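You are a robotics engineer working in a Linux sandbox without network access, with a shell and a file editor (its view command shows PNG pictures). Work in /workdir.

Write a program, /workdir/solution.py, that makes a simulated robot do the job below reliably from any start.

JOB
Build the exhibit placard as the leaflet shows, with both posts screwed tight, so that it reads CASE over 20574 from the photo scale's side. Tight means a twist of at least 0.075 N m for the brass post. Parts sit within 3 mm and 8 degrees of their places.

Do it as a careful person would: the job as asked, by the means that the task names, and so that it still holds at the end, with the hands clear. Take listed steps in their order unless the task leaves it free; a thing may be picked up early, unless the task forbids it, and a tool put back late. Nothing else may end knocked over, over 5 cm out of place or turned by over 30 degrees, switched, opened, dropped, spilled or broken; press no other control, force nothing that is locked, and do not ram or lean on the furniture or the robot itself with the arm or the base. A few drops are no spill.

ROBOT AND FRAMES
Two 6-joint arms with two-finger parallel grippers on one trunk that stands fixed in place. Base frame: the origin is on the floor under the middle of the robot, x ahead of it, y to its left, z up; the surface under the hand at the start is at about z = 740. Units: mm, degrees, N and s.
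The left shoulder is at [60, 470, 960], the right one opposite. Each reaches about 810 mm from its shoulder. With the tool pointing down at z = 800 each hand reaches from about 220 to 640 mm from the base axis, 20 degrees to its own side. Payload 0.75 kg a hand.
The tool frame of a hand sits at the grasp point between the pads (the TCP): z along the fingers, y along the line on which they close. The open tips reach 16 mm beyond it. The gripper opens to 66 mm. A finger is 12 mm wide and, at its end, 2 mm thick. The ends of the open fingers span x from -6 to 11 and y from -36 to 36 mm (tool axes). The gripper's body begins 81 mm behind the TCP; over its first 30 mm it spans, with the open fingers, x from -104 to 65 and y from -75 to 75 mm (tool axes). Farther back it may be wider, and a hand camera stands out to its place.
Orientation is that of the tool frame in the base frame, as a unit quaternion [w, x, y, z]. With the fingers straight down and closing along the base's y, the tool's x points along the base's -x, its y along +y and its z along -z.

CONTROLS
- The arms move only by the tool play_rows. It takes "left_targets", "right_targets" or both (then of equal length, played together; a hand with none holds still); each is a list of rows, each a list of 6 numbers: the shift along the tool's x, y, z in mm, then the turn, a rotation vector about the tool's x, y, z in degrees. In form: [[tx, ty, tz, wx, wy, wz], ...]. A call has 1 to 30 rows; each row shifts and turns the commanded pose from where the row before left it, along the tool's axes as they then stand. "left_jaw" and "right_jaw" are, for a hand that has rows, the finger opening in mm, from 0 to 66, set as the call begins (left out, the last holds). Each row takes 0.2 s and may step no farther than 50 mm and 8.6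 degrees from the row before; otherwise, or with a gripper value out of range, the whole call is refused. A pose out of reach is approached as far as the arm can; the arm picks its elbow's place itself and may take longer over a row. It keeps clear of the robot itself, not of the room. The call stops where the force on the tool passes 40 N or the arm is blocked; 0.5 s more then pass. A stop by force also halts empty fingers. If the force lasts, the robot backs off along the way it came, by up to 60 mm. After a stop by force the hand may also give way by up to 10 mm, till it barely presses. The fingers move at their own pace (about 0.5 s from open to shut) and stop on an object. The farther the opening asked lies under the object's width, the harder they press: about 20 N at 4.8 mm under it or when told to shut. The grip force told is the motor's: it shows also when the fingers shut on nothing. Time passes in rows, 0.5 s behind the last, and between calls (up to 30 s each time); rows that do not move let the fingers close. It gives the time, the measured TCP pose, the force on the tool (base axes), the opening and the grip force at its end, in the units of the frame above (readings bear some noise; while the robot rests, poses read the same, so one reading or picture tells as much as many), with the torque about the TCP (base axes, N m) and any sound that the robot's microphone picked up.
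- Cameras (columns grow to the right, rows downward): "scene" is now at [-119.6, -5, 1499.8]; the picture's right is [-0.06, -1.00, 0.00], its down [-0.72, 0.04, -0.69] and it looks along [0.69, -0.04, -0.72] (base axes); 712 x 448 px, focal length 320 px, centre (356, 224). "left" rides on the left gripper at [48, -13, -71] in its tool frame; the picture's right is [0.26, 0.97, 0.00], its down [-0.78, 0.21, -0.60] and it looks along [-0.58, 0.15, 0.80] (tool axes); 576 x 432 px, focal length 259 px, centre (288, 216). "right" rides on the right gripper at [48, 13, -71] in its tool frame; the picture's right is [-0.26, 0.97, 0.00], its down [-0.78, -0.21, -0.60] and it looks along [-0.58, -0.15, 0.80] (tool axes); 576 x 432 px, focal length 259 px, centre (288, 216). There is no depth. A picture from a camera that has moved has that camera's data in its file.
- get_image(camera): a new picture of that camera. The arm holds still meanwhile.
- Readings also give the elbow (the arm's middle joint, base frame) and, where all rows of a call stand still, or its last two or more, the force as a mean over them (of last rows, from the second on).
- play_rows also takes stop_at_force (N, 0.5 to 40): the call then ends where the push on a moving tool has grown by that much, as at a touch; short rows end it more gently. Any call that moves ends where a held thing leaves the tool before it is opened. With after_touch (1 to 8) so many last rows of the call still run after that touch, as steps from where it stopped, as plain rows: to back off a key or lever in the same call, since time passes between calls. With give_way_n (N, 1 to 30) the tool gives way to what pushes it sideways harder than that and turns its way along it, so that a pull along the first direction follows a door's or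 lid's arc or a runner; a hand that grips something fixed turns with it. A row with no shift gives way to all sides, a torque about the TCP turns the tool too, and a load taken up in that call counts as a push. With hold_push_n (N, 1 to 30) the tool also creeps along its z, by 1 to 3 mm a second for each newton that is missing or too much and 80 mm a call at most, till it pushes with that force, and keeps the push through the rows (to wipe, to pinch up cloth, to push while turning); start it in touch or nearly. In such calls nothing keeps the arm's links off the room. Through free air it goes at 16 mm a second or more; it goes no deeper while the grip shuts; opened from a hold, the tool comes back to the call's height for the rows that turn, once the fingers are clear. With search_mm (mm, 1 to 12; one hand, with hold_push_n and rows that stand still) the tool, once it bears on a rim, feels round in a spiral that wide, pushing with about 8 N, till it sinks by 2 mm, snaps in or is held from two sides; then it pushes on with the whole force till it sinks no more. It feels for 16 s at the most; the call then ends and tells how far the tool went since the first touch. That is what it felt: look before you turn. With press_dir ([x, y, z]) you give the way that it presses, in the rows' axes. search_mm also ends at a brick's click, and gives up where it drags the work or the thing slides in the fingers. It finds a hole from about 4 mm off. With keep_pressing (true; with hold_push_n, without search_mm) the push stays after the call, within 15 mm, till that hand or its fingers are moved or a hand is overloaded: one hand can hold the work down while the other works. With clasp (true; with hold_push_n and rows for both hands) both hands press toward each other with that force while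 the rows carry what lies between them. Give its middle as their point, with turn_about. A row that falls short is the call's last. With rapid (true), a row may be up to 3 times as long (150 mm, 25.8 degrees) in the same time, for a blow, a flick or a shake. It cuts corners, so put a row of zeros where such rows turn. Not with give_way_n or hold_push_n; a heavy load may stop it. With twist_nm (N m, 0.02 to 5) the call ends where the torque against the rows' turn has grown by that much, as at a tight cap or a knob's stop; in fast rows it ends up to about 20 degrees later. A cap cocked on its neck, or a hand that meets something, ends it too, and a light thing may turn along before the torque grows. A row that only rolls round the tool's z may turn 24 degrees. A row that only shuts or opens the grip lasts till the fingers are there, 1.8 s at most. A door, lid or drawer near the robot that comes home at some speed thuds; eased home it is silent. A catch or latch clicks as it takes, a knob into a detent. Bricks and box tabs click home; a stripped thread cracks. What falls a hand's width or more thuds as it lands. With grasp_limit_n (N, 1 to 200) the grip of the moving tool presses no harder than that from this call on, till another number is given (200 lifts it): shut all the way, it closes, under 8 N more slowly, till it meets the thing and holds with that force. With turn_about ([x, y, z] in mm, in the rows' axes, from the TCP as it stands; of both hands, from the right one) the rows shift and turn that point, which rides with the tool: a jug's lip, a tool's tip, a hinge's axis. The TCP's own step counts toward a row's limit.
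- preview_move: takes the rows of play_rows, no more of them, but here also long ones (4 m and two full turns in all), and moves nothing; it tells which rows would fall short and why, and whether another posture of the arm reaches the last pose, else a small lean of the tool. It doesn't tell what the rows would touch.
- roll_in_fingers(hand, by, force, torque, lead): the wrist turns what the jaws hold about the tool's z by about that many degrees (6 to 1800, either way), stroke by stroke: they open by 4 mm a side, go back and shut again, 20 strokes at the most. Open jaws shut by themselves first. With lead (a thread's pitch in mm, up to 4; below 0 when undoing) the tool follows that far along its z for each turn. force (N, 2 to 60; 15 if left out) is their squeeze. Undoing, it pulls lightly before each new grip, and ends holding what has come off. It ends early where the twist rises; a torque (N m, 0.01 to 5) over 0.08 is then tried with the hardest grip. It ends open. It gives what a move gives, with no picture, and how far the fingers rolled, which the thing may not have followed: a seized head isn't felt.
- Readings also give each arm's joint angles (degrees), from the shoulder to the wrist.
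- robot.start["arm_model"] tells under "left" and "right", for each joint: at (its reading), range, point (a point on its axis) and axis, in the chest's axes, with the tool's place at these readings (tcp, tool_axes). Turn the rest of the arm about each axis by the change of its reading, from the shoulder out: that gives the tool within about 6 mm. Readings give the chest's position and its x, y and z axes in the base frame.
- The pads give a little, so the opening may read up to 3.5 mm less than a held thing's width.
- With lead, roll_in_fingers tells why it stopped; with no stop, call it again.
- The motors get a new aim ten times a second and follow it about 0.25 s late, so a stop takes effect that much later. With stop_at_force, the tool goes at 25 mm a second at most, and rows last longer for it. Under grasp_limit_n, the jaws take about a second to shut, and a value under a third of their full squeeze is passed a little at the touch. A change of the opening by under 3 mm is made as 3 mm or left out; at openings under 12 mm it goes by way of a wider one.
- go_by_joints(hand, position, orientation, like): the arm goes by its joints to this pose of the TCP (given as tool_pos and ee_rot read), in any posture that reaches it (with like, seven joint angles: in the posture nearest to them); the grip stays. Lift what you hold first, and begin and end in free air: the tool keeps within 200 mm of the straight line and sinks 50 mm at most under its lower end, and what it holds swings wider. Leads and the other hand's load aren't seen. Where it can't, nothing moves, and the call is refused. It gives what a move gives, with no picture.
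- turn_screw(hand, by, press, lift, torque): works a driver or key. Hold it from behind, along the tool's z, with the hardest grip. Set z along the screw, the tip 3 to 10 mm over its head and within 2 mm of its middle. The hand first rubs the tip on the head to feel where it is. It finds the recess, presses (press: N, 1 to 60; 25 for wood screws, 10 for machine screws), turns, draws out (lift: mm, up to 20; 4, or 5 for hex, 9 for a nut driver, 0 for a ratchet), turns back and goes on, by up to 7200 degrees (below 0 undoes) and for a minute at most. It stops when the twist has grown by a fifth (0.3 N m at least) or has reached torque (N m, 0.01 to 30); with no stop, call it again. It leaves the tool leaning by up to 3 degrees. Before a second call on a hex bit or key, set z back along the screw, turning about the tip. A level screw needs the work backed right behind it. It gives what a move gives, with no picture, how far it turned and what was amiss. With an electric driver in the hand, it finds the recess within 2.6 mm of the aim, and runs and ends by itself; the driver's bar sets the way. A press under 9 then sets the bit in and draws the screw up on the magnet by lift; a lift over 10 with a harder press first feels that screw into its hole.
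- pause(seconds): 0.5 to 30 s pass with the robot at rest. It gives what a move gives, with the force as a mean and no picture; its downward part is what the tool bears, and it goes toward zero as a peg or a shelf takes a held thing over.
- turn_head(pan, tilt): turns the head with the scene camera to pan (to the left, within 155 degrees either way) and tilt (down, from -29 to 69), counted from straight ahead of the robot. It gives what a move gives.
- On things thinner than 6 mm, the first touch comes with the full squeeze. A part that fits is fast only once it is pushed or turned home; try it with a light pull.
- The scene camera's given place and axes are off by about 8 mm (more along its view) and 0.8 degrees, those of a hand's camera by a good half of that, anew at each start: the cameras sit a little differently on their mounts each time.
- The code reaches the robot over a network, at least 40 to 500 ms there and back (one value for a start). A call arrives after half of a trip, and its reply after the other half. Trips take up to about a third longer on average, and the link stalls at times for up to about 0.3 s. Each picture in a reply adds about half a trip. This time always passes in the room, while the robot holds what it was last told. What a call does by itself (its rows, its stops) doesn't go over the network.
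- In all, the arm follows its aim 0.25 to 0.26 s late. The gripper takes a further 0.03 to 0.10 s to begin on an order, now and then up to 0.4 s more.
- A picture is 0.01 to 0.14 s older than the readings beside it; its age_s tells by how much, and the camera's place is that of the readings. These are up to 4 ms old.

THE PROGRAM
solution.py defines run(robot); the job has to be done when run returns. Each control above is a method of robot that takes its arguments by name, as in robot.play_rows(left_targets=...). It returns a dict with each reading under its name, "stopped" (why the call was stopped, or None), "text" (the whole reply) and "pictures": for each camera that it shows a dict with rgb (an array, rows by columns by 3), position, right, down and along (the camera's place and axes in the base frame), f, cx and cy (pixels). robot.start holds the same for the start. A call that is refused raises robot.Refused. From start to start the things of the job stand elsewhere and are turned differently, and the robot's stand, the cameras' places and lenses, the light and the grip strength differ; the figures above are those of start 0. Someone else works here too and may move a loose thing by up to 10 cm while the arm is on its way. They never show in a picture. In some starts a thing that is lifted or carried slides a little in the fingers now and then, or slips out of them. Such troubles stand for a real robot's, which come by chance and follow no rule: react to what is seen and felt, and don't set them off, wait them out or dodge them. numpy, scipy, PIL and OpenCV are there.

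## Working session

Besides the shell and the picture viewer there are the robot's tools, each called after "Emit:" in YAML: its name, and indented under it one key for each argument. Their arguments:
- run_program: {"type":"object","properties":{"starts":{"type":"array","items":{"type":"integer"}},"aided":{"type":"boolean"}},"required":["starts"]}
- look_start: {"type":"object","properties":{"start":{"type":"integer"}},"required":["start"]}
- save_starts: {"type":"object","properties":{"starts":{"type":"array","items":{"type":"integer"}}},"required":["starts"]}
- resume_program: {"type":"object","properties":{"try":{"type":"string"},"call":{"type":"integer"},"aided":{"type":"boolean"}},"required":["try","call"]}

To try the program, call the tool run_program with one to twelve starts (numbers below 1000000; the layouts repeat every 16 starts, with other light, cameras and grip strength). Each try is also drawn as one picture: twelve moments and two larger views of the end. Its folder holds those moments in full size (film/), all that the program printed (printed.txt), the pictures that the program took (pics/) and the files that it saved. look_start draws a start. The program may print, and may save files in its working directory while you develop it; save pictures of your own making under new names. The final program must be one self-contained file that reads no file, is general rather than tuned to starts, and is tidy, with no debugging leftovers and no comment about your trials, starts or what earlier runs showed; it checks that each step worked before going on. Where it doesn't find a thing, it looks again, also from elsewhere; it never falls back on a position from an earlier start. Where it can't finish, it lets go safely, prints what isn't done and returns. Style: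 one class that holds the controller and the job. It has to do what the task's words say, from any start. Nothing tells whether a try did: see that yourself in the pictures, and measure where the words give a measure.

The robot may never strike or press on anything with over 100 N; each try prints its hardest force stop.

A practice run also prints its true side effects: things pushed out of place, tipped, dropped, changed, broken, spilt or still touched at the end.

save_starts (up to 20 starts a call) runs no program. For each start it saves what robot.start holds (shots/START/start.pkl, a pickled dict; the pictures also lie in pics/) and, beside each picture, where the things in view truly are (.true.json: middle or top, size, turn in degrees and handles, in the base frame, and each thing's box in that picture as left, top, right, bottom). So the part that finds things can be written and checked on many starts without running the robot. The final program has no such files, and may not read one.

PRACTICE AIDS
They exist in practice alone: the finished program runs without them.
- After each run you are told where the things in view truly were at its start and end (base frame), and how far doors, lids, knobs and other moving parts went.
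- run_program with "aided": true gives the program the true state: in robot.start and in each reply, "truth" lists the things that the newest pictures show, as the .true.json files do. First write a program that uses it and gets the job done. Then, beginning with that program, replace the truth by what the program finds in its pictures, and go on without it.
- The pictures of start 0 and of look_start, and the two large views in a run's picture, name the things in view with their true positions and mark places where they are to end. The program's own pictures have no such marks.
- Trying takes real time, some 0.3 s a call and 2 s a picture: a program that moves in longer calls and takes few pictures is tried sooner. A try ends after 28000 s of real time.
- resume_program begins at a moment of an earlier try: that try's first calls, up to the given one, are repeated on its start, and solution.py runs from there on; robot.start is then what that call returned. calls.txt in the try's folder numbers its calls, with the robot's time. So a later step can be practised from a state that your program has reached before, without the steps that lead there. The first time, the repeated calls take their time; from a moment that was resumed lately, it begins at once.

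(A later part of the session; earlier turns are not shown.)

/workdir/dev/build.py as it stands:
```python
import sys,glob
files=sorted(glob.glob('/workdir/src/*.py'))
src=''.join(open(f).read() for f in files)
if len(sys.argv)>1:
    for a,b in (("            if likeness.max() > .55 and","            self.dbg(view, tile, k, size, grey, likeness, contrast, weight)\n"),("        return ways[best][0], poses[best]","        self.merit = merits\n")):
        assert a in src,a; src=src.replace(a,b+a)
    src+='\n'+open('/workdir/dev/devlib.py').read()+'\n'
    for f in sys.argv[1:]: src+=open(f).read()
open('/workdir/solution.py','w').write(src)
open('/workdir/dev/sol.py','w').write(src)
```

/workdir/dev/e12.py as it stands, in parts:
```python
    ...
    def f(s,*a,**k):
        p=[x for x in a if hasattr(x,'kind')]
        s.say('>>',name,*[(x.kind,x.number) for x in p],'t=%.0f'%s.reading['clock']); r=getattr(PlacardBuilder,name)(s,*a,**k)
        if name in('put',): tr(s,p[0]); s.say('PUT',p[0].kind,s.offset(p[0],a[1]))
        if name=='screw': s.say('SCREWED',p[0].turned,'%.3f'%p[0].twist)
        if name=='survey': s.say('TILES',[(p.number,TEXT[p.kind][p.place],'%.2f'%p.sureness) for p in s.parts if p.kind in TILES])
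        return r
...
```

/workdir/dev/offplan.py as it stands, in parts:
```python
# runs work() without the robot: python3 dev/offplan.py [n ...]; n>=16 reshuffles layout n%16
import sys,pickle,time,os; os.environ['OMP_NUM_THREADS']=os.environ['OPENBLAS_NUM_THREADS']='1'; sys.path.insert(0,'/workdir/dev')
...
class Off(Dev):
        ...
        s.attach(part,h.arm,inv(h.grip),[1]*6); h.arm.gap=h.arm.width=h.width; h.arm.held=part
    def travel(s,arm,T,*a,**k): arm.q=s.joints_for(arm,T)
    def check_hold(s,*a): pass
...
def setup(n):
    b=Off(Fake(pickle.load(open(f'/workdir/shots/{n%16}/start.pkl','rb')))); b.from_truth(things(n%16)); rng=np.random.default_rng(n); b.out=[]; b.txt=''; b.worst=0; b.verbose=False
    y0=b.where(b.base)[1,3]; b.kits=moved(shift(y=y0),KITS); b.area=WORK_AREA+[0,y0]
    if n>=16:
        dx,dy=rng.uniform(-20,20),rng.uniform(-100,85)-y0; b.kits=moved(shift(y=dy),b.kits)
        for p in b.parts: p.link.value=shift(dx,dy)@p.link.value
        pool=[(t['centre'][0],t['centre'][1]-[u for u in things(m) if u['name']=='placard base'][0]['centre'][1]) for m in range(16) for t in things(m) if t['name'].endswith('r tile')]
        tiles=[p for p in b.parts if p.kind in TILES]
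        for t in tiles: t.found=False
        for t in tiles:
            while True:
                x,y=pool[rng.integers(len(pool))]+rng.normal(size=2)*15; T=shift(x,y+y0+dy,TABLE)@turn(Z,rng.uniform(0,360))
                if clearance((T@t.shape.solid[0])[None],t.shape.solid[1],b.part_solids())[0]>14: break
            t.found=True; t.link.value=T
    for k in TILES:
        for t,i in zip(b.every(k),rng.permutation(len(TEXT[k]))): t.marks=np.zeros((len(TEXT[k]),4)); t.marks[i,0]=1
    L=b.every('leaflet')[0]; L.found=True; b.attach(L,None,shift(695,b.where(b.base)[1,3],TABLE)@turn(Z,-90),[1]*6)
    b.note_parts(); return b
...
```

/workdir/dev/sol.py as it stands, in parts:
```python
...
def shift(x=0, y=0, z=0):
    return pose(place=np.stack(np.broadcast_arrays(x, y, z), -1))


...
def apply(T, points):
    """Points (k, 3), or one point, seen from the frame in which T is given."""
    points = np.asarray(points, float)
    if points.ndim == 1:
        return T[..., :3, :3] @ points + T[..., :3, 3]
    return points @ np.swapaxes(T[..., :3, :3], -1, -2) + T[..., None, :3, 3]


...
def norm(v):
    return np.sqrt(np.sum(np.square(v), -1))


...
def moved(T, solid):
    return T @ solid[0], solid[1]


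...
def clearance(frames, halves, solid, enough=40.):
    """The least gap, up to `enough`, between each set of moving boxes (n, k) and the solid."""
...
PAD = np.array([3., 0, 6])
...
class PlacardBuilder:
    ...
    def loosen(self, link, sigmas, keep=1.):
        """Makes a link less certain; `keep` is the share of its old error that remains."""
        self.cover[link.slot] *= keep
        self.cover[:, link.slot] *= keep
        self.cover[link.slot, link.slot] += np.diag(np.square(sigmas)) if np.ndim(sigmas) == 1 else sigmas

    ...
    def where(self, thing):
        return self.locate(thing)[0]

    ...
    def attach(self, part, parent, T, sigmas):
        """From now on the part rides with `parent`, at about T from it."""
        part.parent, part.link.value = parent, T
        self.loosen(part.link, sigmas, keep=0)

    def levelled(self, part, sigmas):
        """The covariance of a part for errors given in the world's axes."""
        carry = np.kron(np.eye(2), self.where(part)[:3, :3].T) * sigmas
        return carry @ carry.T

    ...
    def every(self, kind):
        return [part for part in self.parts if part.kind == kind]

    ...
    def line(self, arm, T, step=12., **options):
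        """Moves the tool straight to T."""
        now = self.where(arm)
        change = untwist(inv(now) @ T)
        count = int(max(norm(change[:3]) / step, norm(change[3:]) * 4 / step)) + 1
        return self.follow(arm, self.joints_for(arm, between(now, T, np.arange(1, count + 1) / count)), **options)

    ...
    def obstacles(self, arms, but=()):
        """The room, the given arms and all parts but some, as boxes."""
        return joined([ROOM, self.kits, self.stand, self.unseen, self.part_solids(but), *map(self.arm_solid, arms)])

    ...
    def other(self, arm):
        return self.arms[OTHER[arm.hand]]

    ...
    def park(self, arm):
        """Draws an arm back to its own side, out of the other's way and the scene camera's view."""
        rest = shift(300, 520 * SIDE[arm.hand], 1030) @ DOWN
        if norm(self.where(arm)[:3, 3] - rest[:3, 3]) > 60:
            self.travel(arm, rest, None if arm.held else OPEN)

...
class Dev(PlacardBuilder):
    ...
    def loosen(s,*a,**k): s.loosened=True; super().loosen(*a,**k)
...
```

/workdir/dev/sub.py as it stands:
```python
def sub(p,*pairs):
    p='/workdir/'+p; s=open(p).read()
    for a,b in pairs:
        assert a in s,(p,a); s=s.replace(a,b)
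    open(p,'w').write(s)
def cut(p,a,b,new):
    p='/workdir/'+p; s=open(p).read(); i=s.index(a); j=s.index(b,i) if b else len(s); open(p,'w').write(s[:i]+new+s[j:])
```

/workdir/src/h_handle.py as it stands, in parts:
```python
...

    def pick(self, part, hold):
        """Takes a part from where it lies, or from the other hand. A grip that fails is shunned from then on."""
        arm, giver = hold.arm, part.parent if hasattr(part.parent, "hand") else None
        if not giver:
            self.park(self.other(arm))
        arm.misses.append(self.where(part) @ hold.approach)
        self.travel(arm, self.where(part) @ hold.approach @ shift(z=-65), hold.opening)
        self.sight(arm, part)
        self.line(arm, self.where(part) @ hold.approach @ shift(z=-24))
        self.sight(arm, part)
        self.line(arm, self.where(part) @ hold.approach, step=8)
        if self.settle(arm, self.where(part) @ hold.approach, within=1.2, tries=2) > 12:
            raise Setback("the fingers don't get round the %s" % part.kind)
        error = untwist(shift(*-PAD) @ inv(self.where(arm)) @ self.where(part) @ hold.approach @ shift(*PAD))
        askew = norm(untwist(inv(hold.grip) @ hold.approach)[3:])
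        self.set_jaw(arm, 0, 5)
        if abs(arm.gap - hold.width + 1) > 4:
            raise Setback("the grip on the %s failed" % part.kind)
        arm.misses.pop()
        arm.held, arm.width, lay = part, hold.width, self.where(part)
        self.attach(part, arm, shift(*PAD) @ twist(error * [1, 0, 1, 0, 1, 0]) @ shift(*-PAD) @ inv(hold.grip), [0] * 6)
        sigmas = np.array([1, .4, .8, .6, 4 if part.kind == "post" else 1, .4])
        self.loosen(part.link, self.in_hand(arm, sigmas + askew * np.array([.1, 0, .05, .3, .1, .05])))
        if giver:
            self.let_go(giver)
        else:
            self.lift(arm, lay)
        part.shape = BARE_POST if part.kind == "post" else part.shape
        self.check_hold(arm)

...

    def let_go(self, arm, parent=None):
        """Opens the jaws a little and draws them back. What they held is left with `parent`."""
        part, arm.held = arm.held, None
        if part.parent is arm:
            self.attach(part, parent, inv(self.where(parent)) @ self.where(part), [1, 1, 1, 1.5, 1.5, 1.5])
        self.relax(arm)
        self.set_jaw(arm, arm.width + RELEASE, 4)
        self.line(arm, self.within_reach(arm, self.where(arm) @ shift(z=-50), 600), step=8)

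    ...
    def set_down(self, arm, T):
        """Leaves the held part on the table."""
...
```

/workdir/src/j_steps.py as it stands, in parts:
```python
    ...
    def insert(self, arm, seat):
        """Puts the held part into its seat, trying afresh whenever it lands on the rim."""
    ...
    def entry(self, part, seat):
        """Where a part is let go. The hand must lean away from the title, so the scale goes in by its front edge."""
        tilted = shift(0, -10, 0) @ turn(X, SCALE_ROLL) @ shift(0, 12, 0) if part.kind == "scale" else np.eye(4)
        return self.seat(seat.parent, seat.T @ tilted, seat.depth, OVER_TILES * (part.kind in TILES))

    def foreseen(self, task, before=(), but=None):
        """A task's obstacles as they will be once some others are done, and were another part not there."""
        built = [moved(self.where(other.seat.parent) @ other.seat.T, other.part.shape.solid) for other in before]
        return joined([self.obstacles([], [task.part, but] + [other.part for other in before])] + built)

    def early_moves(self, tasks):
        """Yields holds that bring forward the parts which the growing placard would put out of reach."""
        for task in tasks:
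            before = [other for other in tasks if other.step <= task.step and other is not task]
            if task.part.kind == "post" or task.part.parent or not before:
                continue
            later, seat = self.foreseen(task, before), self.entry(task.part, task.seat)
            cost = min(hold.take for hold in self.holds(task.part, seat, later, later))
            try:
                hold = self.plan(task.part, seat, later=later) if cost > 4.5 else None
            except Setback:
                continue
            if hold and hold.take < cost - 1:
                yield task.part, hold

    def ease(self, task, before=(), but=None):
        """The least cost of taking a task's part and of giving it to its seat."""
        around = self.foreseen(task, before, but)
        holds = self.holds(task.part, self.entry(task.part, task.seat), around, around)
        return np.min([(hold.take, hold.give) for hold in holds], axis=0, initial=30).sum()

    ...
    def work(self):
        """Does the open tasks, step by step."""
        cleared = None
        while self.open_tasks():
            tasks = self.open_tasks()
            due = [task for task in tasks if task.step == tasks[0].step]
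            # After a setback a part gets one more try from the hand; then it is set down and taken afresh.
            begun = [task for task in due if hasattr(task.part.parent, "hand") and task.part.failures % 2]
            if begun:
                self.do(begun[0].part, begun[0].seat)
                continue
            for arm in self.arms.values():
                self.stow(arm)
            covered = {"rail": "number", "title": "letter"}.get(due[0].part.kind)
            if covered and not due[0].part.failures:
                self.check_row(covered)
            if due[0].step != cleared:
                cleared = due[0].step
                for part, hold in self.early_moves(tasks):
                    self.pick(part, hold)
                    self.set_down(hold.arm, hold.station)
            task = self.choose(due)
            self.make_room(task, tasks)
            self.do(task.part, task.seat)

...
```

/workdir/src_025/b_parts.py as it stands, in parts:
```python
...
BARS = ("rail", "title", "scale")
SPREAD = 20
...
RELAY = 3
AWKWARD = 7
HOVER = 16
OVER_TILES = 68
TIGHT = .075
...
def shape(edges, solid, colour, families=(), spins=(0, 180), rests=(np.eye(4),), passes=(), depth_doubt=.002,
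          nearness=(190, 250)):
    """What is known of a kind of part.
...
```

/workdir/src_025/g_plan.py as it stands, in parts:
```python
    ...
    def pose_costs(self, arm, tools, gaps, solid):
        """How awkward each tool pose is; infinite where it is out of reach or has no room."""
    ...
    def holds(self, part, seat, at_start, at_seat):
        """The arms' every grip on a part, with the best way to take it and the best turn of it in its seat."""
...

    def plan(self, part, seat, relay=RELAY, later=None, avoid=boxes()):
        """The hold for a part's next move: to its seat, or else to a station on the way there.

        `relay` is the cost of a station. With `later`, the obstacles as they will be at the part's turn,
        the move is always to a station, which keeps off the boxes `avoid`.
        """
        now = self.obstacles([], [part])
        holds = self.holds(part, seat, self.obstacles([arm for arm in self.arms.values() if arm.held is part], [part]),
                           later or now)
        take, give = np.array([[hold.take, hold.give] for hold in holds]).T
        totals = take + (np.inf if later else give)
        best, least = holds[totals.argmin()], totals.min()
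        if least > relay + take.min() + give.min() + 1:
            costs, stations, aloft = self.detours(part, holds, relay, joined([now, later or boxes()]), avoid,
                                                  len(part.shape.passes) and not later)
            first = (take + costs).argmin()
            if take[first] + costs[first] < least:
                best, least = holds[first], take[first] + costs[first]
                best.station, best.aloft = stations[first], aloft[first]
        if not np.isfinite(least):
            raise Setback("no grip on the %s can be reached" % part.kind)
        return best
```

```bash
cd /workdir && python3 - <<'EOF'
import sys; sys.path.insert(0,'dev')
from sub import *
sub('src/b_parts.py',("AWKWARD = 7\n","AWKWARD = 7\nHOPELESS = 11\n"))
sub('src/h_handle.py',
('''    def pick(self, part, hold):
        """Takes a part from where it lies, or from the other hand. A grip that fails is shunned from then on."""
        arm, giver = hold.arm, part.parent if hasattr(part.parent, "hand") else None
        if not giver:
            self.park(self.other(arm))
''','''    def grasp(self, part, hold):
        """Shuts a hand on a part, and gives the pose in which that lay. A grip that fails is shunned from then on."""
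        arm = hold.arm
        if self.other(arm).held is not part:
            self.park(self.other(arm))
'''),
('''        if giver:
            self.let_go(giver)
        else:
''','''        return lay

    def pick(self, part, hold):
        """Takes a part from where it lies, or from the other hand."""
        arm, lay = hold.arm, self.grasp(part, hold)
        if self.other(arm).held is part:
            self.let_go(self.other(arm))
        else:
'''),
('''    def let_go(self, arm, parent=None):''','''    def drag(self, part, hold):
        """Draws a bar along the table to the hold's station."""
        lay = self.grasp(part, hold)
        self.line(hold.arm, shift(*(hold.station - lay)[:2, 3], 3) @ self.where(hold.arm), step=6, free=False)
        self.let_go(hold.arm)
        self.loosen(part.link, self.levelled(part, [3, 3, 2, 3, 1, 2]))

    def let_go(self, arm, parent=None):'''))
sub('src/g_plan.py',
('''    def plan(self, part, seat''','''    def plan_drag(self, part):
        """A hold on one end of a bar, with a station as far along the bar's length as there is room; or None."""
        T, around, options = self.where(part), self.obstacles([], [part]), []
        poses, widths, _ = part.shape.grips
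        for arm, end in itertools.product(self.arms.values(), (-1, 1)):
            places = shift(*np.outer(end * T[:2, 0], np.arange(0, 161, 20))) @ T
            frames, halves = moved(shift(z=4) @ places[:, None], part.shape.solid)
            free = clearance(frames, halves, around, 2.)
            places = places[np.logical_and.accumulate(free > free[0] - 1)]
            ends = shift(end * (halves[0, 0] - 35) - apply(poses, PAD)[:, 0]) @ poses
            costs = np.max([self.pose_costs(arm, place @ ends @ shift(z=-back), widths + SPREAD, around)
                            for place, back in ((T, 55), (T, 0), (places[-1], 0))], 0) - len(places)
            i = costs.argmin()
            if np.isfinite(costs[i]) and len(places) > 2:
                options.append(Record(arm=arm, grip=ends[i], approach=ends[i], width=widths[i], cost=costs[i],
                                      opening=widths[i] + SPREAD, station=places[-1]))
        return min(options, key=lambda hold: hold.cost, default=None)

    def plan(self, part, seat'''))
cut('src/j_steps.py','    def early_moves(self','    def ease(self','''    def bring_forward(self, task, tasks):
        """Moves a loose part to a handier place if it is out of reach, or will be when the placard has grown."""
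        part, before = task.part, [other for other in tasks if other.step <= task.step and other is not task]
        later, seat = self.foreseen(task, before), self.entry(part, task.seat)
        cost = min(hold.take for hold in self.holds(part, seat, later, later))
        try:
            hold = self.plan(part, seat, later=later) if before and cost > 4.5 else None
        except Setback:
            hold = None
        stuck = part.kind in BARS and min(cost, hold.take if hold else cost) > HOPELESS
        by_end = self.plan_drag(part) if stuck else None
        if by_end:
            self.drag(part, by_end)
        elif hold and hold.take < cost - 1:
            self.pick(part, hold)
            self.set_down(hold.arm, hold.station)

''')
sub('src/j_steps.py',
('''                for part, hold in self.early_moves(tasks):
                    self.pick(part, hold)
                    self.set_down(hold.arm, hold.station)
''','''                for task in tasks:
                    if task.part.kind != "post" and not task.part.parent:
                        self.bring_forward(task, tasks)
'''))
sub('dev/offplan.py',("    def travel(s","    def drag(s,part,h): s.txt+='DRAG%.0f(%.1f) '%(norm((h.station-s.where(part))[:3,3]),h.cost); s.worst=9; s.attach(part,None,h.station,[1]*6)\n    def travel(s"),
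("shift(695,b.where","shift(max(700,b.where(b.every('title')[0])[0,3]+60),b.where"))
EOF
python3 dev/build.py dev/e12.py; time python3 dev/offplan.py 20 36 9 8 24 25 40 41 52 68 84 100
```

```text
20 p> n:L40-30/13(4.2,2.2)  n:L12-10/13(1.0)>n:L12-60/0(3.1,3.9)  n> n:L12-0/0(0.0)>n:L12-0/0(0.0)>n:L12-0/0(0.0)>n:R12-60/0(3.1,3.9)  l> l> l> DRAG160(-5.9) t:L22-21/6(1.2)>t:R22-35/0(1.5,1.8)  cpu 37
36 p> n:L12-0/0(0.3)>n:L12-60/0(3.2,4.0)  n> n> n:L40-30/0(2.0)>n:R12-60/0(3.1,3.9)  DRAG160(-6.0) r:R24-35/0(1.9,1.0)  l> l> l> t> cpu 32
9 ?t:R22-35/12(6.8)>p:R16-40/0(2.0,1.2)  n> n> n> n> ?t:R22+28/12(8.7)>r:R24-21/0(1.4,0.3)  ?t:R22-35/12(6.8)>l:L12-20/0(0.2,0.3)  l> l> t:R22-35/12(6.8,1.5)  cpu 29
8 ?t:R22-35/12(6.6)>p:R11-50/0(2.2)^p:L16-40/0(2.8,0.8)  ?t:R22-35/12(6.6)>n:L12-10/0(0.1)>n:L12-20/0(0.2,0.2)  ?t:R22-28/12(8.1)>r:L24-0/0(0.7,0.1)  ?t:R22-35/12(6.6)>l:L12-0/0(0.0,0.1)  l> t:R22-35/12(6.6,1.7)  cpu 23
24 n> n> l> cpu 19
25 n> n> n> n> l> l> cpu 25
40 ?t:R22-28/12(5.9)>p:R16-30/0(1.7,0.4)  ?t:R22-28/12(5.9)>n:L40-30/13(2.7)>n:L12-30/0(0.4,1.1)  n> n> ?t:R22-28/12(5.9)>r:L24-14/0(1.2,0.1)  ?t:R22-28/12(5.9)>l:L12-20/0(0.2,0.3)  l> t:R22-35/12(6.0,0.7)  cpu 23
41 p> n> l>  FAIL no grip on the title can be reached cpu 20
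52 p> n:L12-0/0(0.0)>n:L12-60/13(5.4,4.0)  n>  FAIL no grip on the number can be reached cpu 15
68 ?t:L22-21/12(6.6)>p:R11-50/0(2.2)^p:L16-40/0(2.8,0.8)  n> n:L12-0/0(0.0)>n:R12-60/0(3.1,3.9)  n:L40-0/0(1.7)>n:L12-60/0(3.1,3.9)  r:L24-28/0(5.1,2.2)  l> cpu 26
84 ?t:L22-21/12(7.3)>p:R16-30/0(1.7,0.4)  p> n:L12-10/0(0.0)>n:L12-60/0(3.1,3.9)  n> n:R12-60/13(4.1,4.2)  l:L12-50/26(4.5,1.3)  l:L12-0/0(0.0)>l:R12-50/0(2.6,3.0)  cpu 23
100 p> n:L12+10/0(0.2)>n:L12-60/26(6.1,4.1)  n>  FAIL no grip on the number can be reached cpu 14
real	2m27.328s
user	4m43.485s
sys	0m2.604s
```

```bash
cd /workdir && ls && wc -l src/* && cp -r src src_026 && cat src/a_head.py src/b_parts.py
```

```text
dev
pics
runs
shots
solution.py
src
src_021
src_022
src_023
src_024
src_025
start0
v
   286 src/a_head.py
   188 src/b_parts.py
   180 src/c_pictures.py
   421 src/d_state.py
    80 src/e_motion.py
   121 src/f_travel.py
   113 src/f_u_survey.py
   139 src/g_plan.py
   198 src/h_handle.py
   372 src/j_steps.py
  2098 total
"""Builds the exhibit placard with two arms, in the order of the leaflet.

Lengths are in mm and angles in degrees. A pose is a 4x4 matrix, and most helpers also take
stacks of poses. A part's frame sits in the middle of its foot, with x along it, z up and its
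front toward -y.
"""
import functools
import itertools
from types import SimpleNamespace as Record

import cv2
import numpy as np
from scipy.spatial.transform import Rotation

X, Y, Z = np.eye(3)
RAD = np.pi / 180


# ---------------------------------------------------------------- poses and boxes

def pose(rotation=np.eye(3), place=(0, 0, 0)):
    rotation, place = np.asarray(rotation, float), np.asarray(place, float)
    T = np.zeros(np.broadcast_shapes(rotation.shape[:-2], place.shape[:-1]) + (4, 4))
    T[..., :3, :3], T[..., :3, 3], T[..., 3, 3] = rotation, place, 1
    return T


def shift(x=0, y=0, z=0):
    return pose(place=np.stack(np.broadcast_arrays(x, y, z), -1))


def turn(axis, angle):
    angle = np.asarray(angle, float)[..., None, None] * RAD
    cross = np.cross(np.eye(3), axis)
    return pose(np.eye(3) + np.sin(angle) * cross + (1 - np.cos(angle)) * cross @ cross)


def inv(T):
    back = np.swapaxes(T[..., :3, :3], -1, -2)
    return pose(back, -(back @ T[..., :3, 3:])[..., 0])


def apply(T, points):
    """Points (k, 3), or one point, seen from the frame in which T is given."""
    points = np.asarray(points, float)
    if points.ndim == 1:
        return T[..., :3, :3] @ points + T[..., :3, 3]
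    return points @ np.swapaxes(T[..., :3, :3], -1, -2) + T[..., None, :3, 3]


def twist(v):
    """The pose for a shift and a rotation vector."""
    v = np.asarray(v, float)
    return pose(Rotation.from_rotvec(v[..., 3:] * RAD).as_matrix(), v[..., :3])


def untwist(T):
    return np.concatenate([T[..., :3, 3], Rotation.from_matrix(T[..., :3, :3]).as_rotvec() / RAD], -1)


def adjoint(T):
    """Carries a small twist from the frame T into the frame in which T is given."""
    R = T[:3, :3]
    return np.block([[R, RAD * np.cross(np.eye(3), T[:3, 3]) @ R], [np.zeros((3, 3)), R]])


def between(A, B, shares):
    """Poses on the straight way from A to B."""
    return A @ twist(np.multiply.outer(shares, untwist(inv(A) @ B)))


def norm(v):
    return np.sqrt(np.sum(np.square(v), -1))


def unit(v):
    return v / (norm(v)[..., None] + 1e-9)


def heading(T):
    return np.arctan2(T[1, 0], T[0, 0]) / RAD


def tilt(T):
    """The angle between a pose's z and the vertical."""
    return np.arccos(np.clip(T[..., 2, 2], -1, 1)) / RAD


def grid(*values):
    """All combinations of the values, as one array for each argument."""
    return [g.ravel() for g in np.meshgrid(*values, indexing="ij")]


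def boxes(*spans):
    """Frames and half sizes of boxes, each given as x0, x1, y0, y1, z0, z1."""
    spans = np.array(spans, float).reshape(-1, 3, 2)
    return pose(place=spans.mean(2)), abs(spans[..., 1] - spans[..., 0]) / 2


def moved(T, solid):
    return T @ solid[0], solid[1]


def joined(solids):
    solids = list(solids) + [boxes()]
    return np.concatenate([s[0] for s in solids]), np.concatenate([s[1] for s in solids])


def clearance(frames, halves, solid, enough=40.):
    """The least gap, up to `enough`, between each set of moving boxes (n, k) and the solid."""
    least = np.full(len(frames), enough)
    for frame, half in zip(*solid):
        centres = (frames[..., :3, 3] - frame[:3, 3]) @ frame[:3, :3]
        n, k = np.nonzero(norm(np.maximum(abs(centres) - half, 0)) - norm(halves) < least[:, None])
        if not len(n):
            continue
        t, own = centres[n, k], halves[k]
        R = frame[:3, :3].T @ frames[n, k, :3, :3]
        size = abs(R)
        gap = np.maximum((abs(t) - half - np.einsum("nij,nj->ni", size, own)).max(1),
                         (abs(np.einsum("ni,nij->nj", t, R)) - own - half @ size).max(1))
        a, b = [1, 2, 0], [2, 0, 1]
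        across = (abs(t[:, b, None] * R[:, a] - t[:, a, None] * R[:, b])
                  - half[a, None] * size[:, b] - half[b, None] * size[:, a]
                  - own[:, None, a] * size[:, :, b] - own[:, None, b] * size[:, :, a])
        across = np.where(size < .99, across / np.sqrt(np.maximum(1 - R * R, .01)), -1e3)
        np.minimum.at(least, n, np.maximum(gap, across.max((1, 2))))
    return least


def hidden(eye, points, solid, margin=0.):
    """Which points have one of the solid's boxes between them and the eye."""
    back = inv(solid[0])
    start = apply(back, eye)[:, None]
    way = apply(back, points) - start
    way = np.where(abs(way) < 1e-6, 1e-6, way)
    reach = (solid[1] + margin)[:, None] * np.sign(way)
    enters, leaves = ((-reach - start) / way).max(2), ((reach - start) / way).min(2)
    return ((enters < leaves) & (enters > 0) & (enters < 1)).any(0)


# ---------------------------------------------------------------- the arms

HANDS = ("left", "right")
SIDE = {"left": 1, "right": -1}
OTHER = {"left": "right", "right": "left"}
DOWN = turn(Y, 180)
UPPER_ARM, FOREARM, WRIST = np.hypot(59.55, 300), 300, 199.74
ELBOW_KINK = np.arctan2(59.55, 300) / RAD
LINKS = ((Z, np.eye(4)), (Y, shift(59.55, 0, 300) @ turn(Y, -90)), (Y, shift(FOREARM)),
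         (X, np.eye(4)), (Y, np.eye(4)), (X, shift(WRIST) @ turn(Y, 90)))
JOINT_RANGE = np.array([[-110, -60, 29, -130, 14, -166], [110, 67.5, 150, 130, 120, 166]])
TRIM_LIMIT = np.array([.5, .9, .8, 1, 1, 1])
OPEN = 66
PAD = np.array([3., 0, 6])
FINGER_CORNERS = np.array([[8.47, .42, 18.06], [-1.26, .05, 16.31], [15.93, 19.55, -22], [-20.85, 5.47, -37]])
FINGER_KNUCKLE = np.array([[25, 3, -36], [31, 5, -46], [25, 24, -37], [30, 27, -46], [19, 3, -28]])
FOREARM_BOX = boxes((-20, 330, -35, 35, -35, 35))


def link_frames(q):
    """The frames that the six joints turn, then the tool's, all from the shoulder."""
    T, frames = np.eye(4), []
    for (axis, link), angle in zip(LINKS, np.moveaxis(np.asarray(q, float), -1, 0)):
        frames.append(T @ turn(axis, angle))
        T = frames[-1] @ link
    return frames + [T]


def forward(q):
    return link_frames(q)[-1]


def joint_slopes(q):
    """The twist of the tool, in its own frame, for a degree of each joint."""
    frames = link_frames(q)
    return np.array([adjoint(inv(frames[-1]) @ frame)[:, 3:] @ axis for frame, (axis, _) in zip(frames, LINKS)]).T


def inverse(T):
    """Joint angles for a tool pose given from the shoulder; a pose too far gets a straight arm."""
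    wrist = T[..., :3, 3] - WRIST * T[..., :3, 2]
    far = np.clip(norm(wrist), 60, UPPER_ARM + FOREARM - 1e-6)
    swing = np.arctan2(wrist[..., 1], wrist[..., 0]) / RAD
    bend = np.arccos((far ** 2 - UPPER_ARM ** 2 - FOREARM ** 2) / (2 * UPPER_ARM * FOREARM)) / RAD
    lift = (np.arctan2(norm(wrist[..., :2]), wrist[..., 2])
            - np.arccos((UPPER_ARM ** 2 + far ** 2 - FOREARM ** 2) / (2 * UPPER_ARM * far))) / RAD
    rest = inv(turn(Z, swing) @ turn(Y, lift + bend - 90)) @ T @ turn(Y, -90)
    return np.stack([swing, lift - ELBOW_KINK, bend + ELBOW_KINK,
                     np.arctan2(rest[..., 1, 0], -rest[..., 2, 0]) / RAD,
                     np.arccos(np.clip(rest[..., 0, 0], -1, 1)) / RAD,
                     np.arctan2(rest[..., 0, 1], rest[..., 0, 2]) / RAD], -1)


def joint_room(q):
    """How far the joints are from the nearest end of their working range."""
    return np.minimum(q - JOINT_RANGE[0], JOINT_RANGE[1] - q).min(-1)


def joint_give(q):
    """How far each joint sags under the arm's weight, and how far a command must lead it before it moves."""
    frames = link_frames(q)
    weights = apply(frames[6], -120 * Z), frames[4][:3, 3], frames[2][:3, 3]
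    levers = np.array([np.cross(weights - frame[:3, 3], -Z) @ frame[:3, :3] @ axis / 100
                       for frame, (axis, _) in zip(frames, LINKS)])
    load = (levers * [[0, 0, 0], [.5, .25, .4], [.6, .4, 0], [1, 0, 0], [1, 0, 0], [0, 0, 0]]).sum(1)
    return ([0, .1, 0, 0, .1, 0] + load * [0, .25, .17, .65, .3, 0],
            [.22, .12, .34, .1, .1, .22] + abs(load) * [0, .14, .02, 0, 0, 0])


def gripper_boxes(hand, gap):
    """Boxes round the fingers, the palm and the camera in the tool's frame, for each opening."""
    steps = ((-3, 10, 5, 8, 17), (-6, 13, 10, -2, 8), (-10, 16, 15, -12, -2), (-15, 21, 22, -26, -12),
             (-24, 31, 29, -75, -26))
    fingers = [(x0, x1, 0, s * thick, z0, z1) for x0, x1, thick, z0, z1 in steps for s in (-1, 1)]
    palm = [(-16, 35, -76, 76, -101, -75), (28, 68, -SIDE[hand], -25 * SIDE[hand], -93, -68),
            (-50, 50, -60, 60, -125, -81), (-80, -50, -46, 46, -145, -87), (-109, -80, -30, 30, -145, -93),
            (-42, 42, -42, 42, -235, -125)]
    spread = np.multiply.outer(gap, [-.5, .5] * len(steps) + [0] * len(palm))
    return moved(shift(y=spread), boxes(*fingers, *palm))


# ---------------------------------------------------------------- edge models

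# Each edge has a tint: a mix of log colours that is larger inside it than outside. A grey edge may
# show by either of two mixes, as the thing can be in light or in shade.
BLUE, DARK, GOLD, WHITE, GREY = range(5)
MIXES = np.array([[-.8, 0, .8], [-.3, -.3, -.3], [0, 1, -1], [0, 0, .8]], np.float32)
TINTS = MIXES[[[BLUE, BLUE], [DARK, DARK], [GOLD, GOLD], [WHITE, WHITE], [WHITE, BLUE]]]


def edge_points(points, along, tint, face=(0, 0, 0), next_face=(0, 0, 0), radius=0.):
    """Rows of point, direction, the two faces' normals, tint and rounding.

    An edge shows where just one of its faces is turned to the eye; one without faces always shows.
    """
    columns = [np.broadcast_to(c, points.shape) for c in (points, along, face, next_face)]
    return np.c_[np.hstack(columns), np.full(len(points), tint), np.full(len(points), radius)]


def straight(a, b, tint, step, face=(0, 0, 0), next_face=(0, 0, 0), radius=0.):
    a, b = np.array(a, float), np.array(b, float)
    count = max(2, int(norm(b - a) / step))
    shares = (np.arange(count)[:, None] + 1) / (count + 1)
    return edge_points(a + shares * (b - a), unit(b - a), tint, face, next_face, radius)


def outline(span, tint, step, radius=0.):
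    """The edges of a box with rounded corners, as seen against what lies behind it."""
    (frame,), (half,) = boxes(span)
    half, rows = half - radius, []
    for i, j in ((0, 1), (1, 2), (2, 0)):
        for u, v in itertools.product((-1, 1), repeat=2):
            face, next_face = u * np.eye(3)[i], v * np.eye(3)[j]
            middle, reach = frame[:3, 3] + (face + next_face) * half, np.cross(face, next_face) * half
            rows.append(straight(middle - reach, middle + reach, tint, step, face, next_face, radius))
    return np.vstack(rows)


def patch(middle, u, v, tint, step):
    """The edges of a flat rectangle with half sides u and v, which faces along u x v."""
    corners = [np.array(middle, float) + s * u + t * v for s, t in ((-1, -1), (1, -1), (1, 1), (-1, 1))]
    return np.vstack([straight(corners[i - 1], corners[i], tint, step, unit(np.cross(u, v))) for i in range(4)])


def ring(middle, radius, tint, count, face=Z, rim=False):
    """The edge of a flat disc, or with `rim` that of a rod's end."""
    angles = np.arange(count) * 2 * np.pi / count
    out = np.c_[np.cos(angles), np.sin(angles), np.zeros(count)]
    return edge_points(np.array(middle) + radius * out, np.cross(face, out), tint, face, out * rim)


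def rod(z0, z1, radius, tint, step):
    return np.vstack([straight(a * Z, b * Z, tint, step, radius=radius) for a, b in ((z0, z1), (z1, z0))])


def finger_edges(gap):
    rows = []
    for side in (-1, 1):
        tip, heel, outer, inner = (FINGER_CORNERS + Y * gap / 2) * [1, side, 1]
        for a, b in ((tip + .6 * (outer - tip), tip), (.8 * tip + .2 * heel, .25 * tip + .75 * heel),
                     (heel, heel + .9 * (inner - heel))):
            rows.append(straight(*(a, b)[::side], DARK, 1.))
    return np.vstack(rows)


# ---------------------------------------------------------------- the parts

TABLE = 740.
PLATE = 24.
ROW = 20.
PITCH = 48.
HOLE = 138.
FRAME = -29.
SLOT = 12.
STUB = 10.
SHOULDER = 50.
POST = 132.
THREAD = 4.
SOCKET = 22.
STORED = 30.
PAIR = 30.
TILES = ("number", "letter")
BARS = ("rail", "title", "scale")
SPREAD = 20
RELEASE = 12
RELAY = 3
AWKWARD = 7
HOPELESS = 11
HOVER = 16
OVER_TILES = 68
TIGHT = .075
SCALE_ROLL = 28
NUDGED = np.array([7, 7, .1, .1, .1, 4])

TEXT = {"number": "20574", "letter": "CASE"}

# The table, the wall behind it and the robot's trunk. The other kits lie at the table's two ends; they
# and the area between them are given with y counted from the middle of this kit's place.
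DESK = boxes((150, 1200, -1200, 1200, 0, TABLE))
ROOM = joined([DESK, boxes((850, 1200, -1200, 1200, TABLE, 2000), (-200, 140, -560, 560, 0, 910),
                           (-200, 40, -100, 100, 910, 1600))])
KITS = boxes((150, 1200, 720, 1300, TABLE, TABLE + 80), (320, 475, 615, 720, TABLE, TABLE + 25),
             (660, 1200, 670, 1300, TABLE, TABLE + 270), (150, 1200, -1300, -620, TABLE, TABLE + 50),
             (300, 480, -620, -505, TABLE, TABLE + 50), (480, 1200, -1300, -505, TABLE, TABLE + 160))
WORK_AREA = np.array([[215, -540], [790, 610]])


def base_edges():
    rows = [outline((-160, 160, -55, 55, 2.5, PLATE), BLUE, 5)]
    rows += [patch((PITCH * i, ROW, PLATE), 20.6 * X, 6.6 * Y, DARK, 3) for i in range(-2, 3)]
    for s in (-1, 1):
        rows += [ring((s * HOLE, ROW, PLATE), 3.2, DARK, 10), ring((s * HOLE, -35, PLATE + .5), 3.7, GOLD, 10)]
        long = outline((-100, 100, FRAME + 13 * s, FRAME + 15.8 * s, PLATE, PLATE + 4), GOLD, 5)
        short = outline((101.6 * s, 104.4 * s, FRAME - 11, FRAME + 11, PLATE, PLATE + 4), GOLD, 3)
        rows += [long[abs(long[:, 3]) > .5], short[abs(short[:, 4]) > .5]]
    return np.vstack(rows)


def rail_edges():
    return np.vstack([outline((-152, 152, -12, 12, 0, 18), BLUE, 4)]
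                     + [patch((PITCH * (i - 1.5), 0, 18), 20.6 * X, 6.6 * Y, DARK, 3) for i in range(4)]
                     + [ring((s * HOLE, 0, 18), 6.8, DARK, 16) for s in (-1, 1)])


def title_edges():
    """The bar's outline, its sockets, and its two labels, which don't count in a grazing view."""
    labels = np.vstack([patch((0, 11.2 * s, 18), -126 * s * X, 14.5 * Z, WHITE, 5) for s in (-1, 1)])
    labels[:, 8] = -.25
    sockets = [ring((s * HOLE, 0, 0), 6.5, DARK, 24, -Z) for s in (-1, 1)]
    return np.vstack([outline((-152, 152, -11, 11, 0, 36), BLUE, 3), labels] + sockets)


def scale_edges():
    squares = np.vstack([patch((x, 5 if i % 2 == 0 else -5, 16), 5 * X, 5 * Y, DARK, 3)
                         for i, x in enumerate(range(-95, 100, 10))])
    rim = outline((-100, 100, -12, 12, 0, 16), GREY, 3)
    return np.vstack([rim, squares[(abs(squares[:, 4]) > .5) & (abs(squares[:, 0]) < 99)]])


def block_edges():
    slots = [patch((x, y, 16), 21 * X, 7 * Y, DARK, 6) for x in (-58, 0, 58) for y in (-62, 0, 62)]
    return np.vstack(slots + [outline((-90, 90, -80, 80, 0, 16), GOLD, 5)])


def post_edges(foot):
    """The edges of a post that shows from the height `foot` up."""
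    shoulder = ring(SHOULDER * Z, 7.9, DARK, 24, rim=True)
    shoulder = edge_points(shoulder[:, :3], -shoulder[:, 3:6], DARK, shoulder[:, 9:12])
    return np.vstack([rod(SHOULDER + 8, POST - 5, 5.6, GOLD, 3), rod(foot, SHOULDER, 7.7, GOLD, 2.5), shoulder,
                      ring(POST * Z, 3.6, GOLD, 14, rim=True), ring(foot * Z, 7.8, GOLD, 40, -Z, rim=True)])


def grips(width, along, height, spins, leans, cost=0., back=0., rest=np.eye(4)):
    """Tool poses, in a part's frame, with the pads on it as it lies in a rest. A negative lean puts the camera low."""
    x, spin, lean = grid(along, spins, leans)
    poses = inv(rest) @ shift(x, 0, height) @ turn(Z, spin) @ turn(Y, lean) @ DOWN @ shift(*-PAD - back * Z)
    return poses, np.full(len(x), width), cost + abs(x) / 25 + np.maximum(lean, 0) / 60


def lying(span, axis, angles):
    """The poses in which a box lies on the table when it is turned about an axis."""
    (frame,), (half,) = boxes(span)
    turns = turn(axis, angles)
    return shift(z=abs(turns[:, 2, :3]) @ half) @ turns @ inv(frame)


def shape(edges, solid, colour, families=(), spins=(0, 180), rests=(np.eye(4),), passes=(), depth_doubt=.002,
          nearness=(190, 250)):
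    """What is known of a kind of part.

    `colour` is the least of each mix that it has over the table, and the share of it that has them.
    `spins` are the turns that leave it the same, `rests` the ways it may lie, the usual one first, and
    `passes` the rolls at which one hand may pass it to the other. `depth_doubt` tells how well one
    picture ranges it, and `nearness` how far off to look at it.
    """
    return Record(edges=edges, solid=solid, colour=np.array(colour[:4]), fill=colour[4], spins=turn(Z, spins),
                  grips=[np.concatenate(column) for column in zip(*families)], rests=np.array(rests),
                  passes=turn(X, passes), depth_doubt=depth_doubt, nearness=nearness)


def bar_shape(edges, length, width, height, colour, pad):
    span = (-length / 2, length / 2, -width / 2, width / 2, 0, height)
    rests = lying(span, X, [0, 90, 180, 270])
    families = [grips(width, (-22, 0, 22), pad, (0, 180), range(-35, 36, 7)),
                grips(width, (-36, 36), pad, (0, 180), range(-49, 50, 7), cost=1.5)]
    families += [grips(across, (-30, 0, 30), max(up - 11, 15), (0, 180), range(-48, 49, 16), cost=2, rest=rest)
                 for rest, (across, up) in zip(rests[1:], ((height, width), (width, height), (height, width)))]
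    return shape(edges, boxes(span), colour, families, rests=rests, passes=(45, 135, 225, 315))


def tile_shape(tint, colour):
    span = (-20, 20, -6, 6, 0, 50)
    standing, flat = lying(span, Y, [0, 90, 180, 270]), lying(span, X, [90, 270])
    families = [grips(12, [0], 38, (0, 180), range(-50, 51, 10)),
                grips(12, (-9, 0, 9), 43, (0, 180), range(-60, 61, 10), cost=1),
                grips(40, [0], 38, (90, 270), range(-45, 46, 15), cost=1.5, back=2),
                grips(40, [0], 36, (90, 270), (-62, -55, 55, 62), cost=1.5, back=10)]
    families += [grips(12, [0], pad, (0, 180), range(-50, 51, 25), cost=2, rest=rest)
                 for rest, pad in zip(standing[1:], (28, 38, 28))]
    families += [grips(40, (0,), 6, (90, 270), (-20, 0, 20), cost=back / 3 - 1, back=back, rest=rest)
                 for rest in flat for back in (9, 12)]
    return shape(outline(span, tint, 2, 1.5), boxes(span), colour, families, [0], [*standing, *flat],
                 depth_doubt=.008, nearness=(130, 170))


def post_shape(foot):
    spins = range(0, 360, 15)
    families = [grips(16, [0], 45, spins, (-30, -40, -50)), grips(11, [0], POST - 14, spins, (-50, -60), cost=1)]
    if foot == STUB:
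        families += [grips(16, [0], 38, spins, (-52, -62, -80, -100), cost=2, back=7)]
        families += [grips(11, [0], pad, spins, (-60, -85, -115), cost=2, back=7) for pad in (80, POST - 14)]
    solid = boxes((-6, 6, -6, 6, foot - STUB, POST), (-8, 8, -8, 8, foot, SHOULDER))
    rests = [shift(z=6), shift(z=8) @ turn(Y, 91) @ shift(z=-SHOULDER)]
    return shape(post_edges(foot), solid, BRASS, families, spins, rests, (0, 0, 30, 60), .025, (150, 200))


def leaflet_shape():
    lean = turn(X, -28)
    edges = patch(apply(lean, 149 * Z), 210 * X, apply(lean, 149 * Z), WHITE, 12)
    edges = np.vstack([edges, straight(-210 * X, 210 * X, BLUE, 6, -Y)])
    return shape(edges, moved(lean, boxes((-210, 210, 0, 8, 0, 298))), PAPER)


def pair_shape(post):
    """Two stored posts side by side."""
    sides = [shift(x) for x in (-PAIR, PAIR)]
    edges = np.vstack([np.c_[apply(side, post.edges[:, :3]), post.edges[:, 3:]] for side in sides])
    solid = joined(moved(side, (post.solid[0][:1], post.solid[1][:1])) for side in sides)
    return shape(edges, solid, BRASS, rests=post.rests[:1])


NAVY, LABELLED = (.4, -.15, -9, -9, .7), (.2, -9, -9, -9, .7)
PAPER, CHEQUERED = (.14, -9, -9, .12, .7), (.14, -9, -9, .12, .5)
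YELLOW, BRASS, WOOD = (-9, -9, .42, -9, .75), (-9, -9, .2, -9, .6), (-9, -9, .07, .08, .6)
SHAPES = {
    "base": shape(base_edges(), boxes((-160, 160, -55, 55, 0, PLATE)), NAVY, nearness=(200, 280)),
    "rail": bar_shape(rail_edges(), 304, 24, 18, NAVY, 15),
    "title": bar_shape(title_edges(), 304, 22, 36, LABELLED, 25),
    "leaflet": leaflet_shape(),
    "scale": bar_shape(scale_edges(), 200, 24, 16, CHEQUERED, 19.5),
    "block": shape(block_edges(), boxes((-90, 90, -80, 80, 0, 16)), WOOD),
    "post": post_shape(STORED),
    "letter": tile_shape(GOLD, YELLOW),
    "number": tile_shape(GREY, PAPER),
}
COUNTS = {"letter": 4, "number": 5, "post": 2}
SCENERY = ("leaflet", "block")
BARE_POST, POST_PAIR = post_shape(STUB), pair_shape(SHAPES["post"])

# The turns that leave a tile's outline the same; and where its two glyphs are: middle, right, up and height.
FLIPS = shift(z=25) @ np.array([np.eye(4), turn(Z, 180), turn(Y, 180), turn(X, 180)]) @ shift(z=-25)
MARKS = (((0, -6, 30.5), X, Z, 29), ((0, 0, 50), X, Y, 8.6))
```

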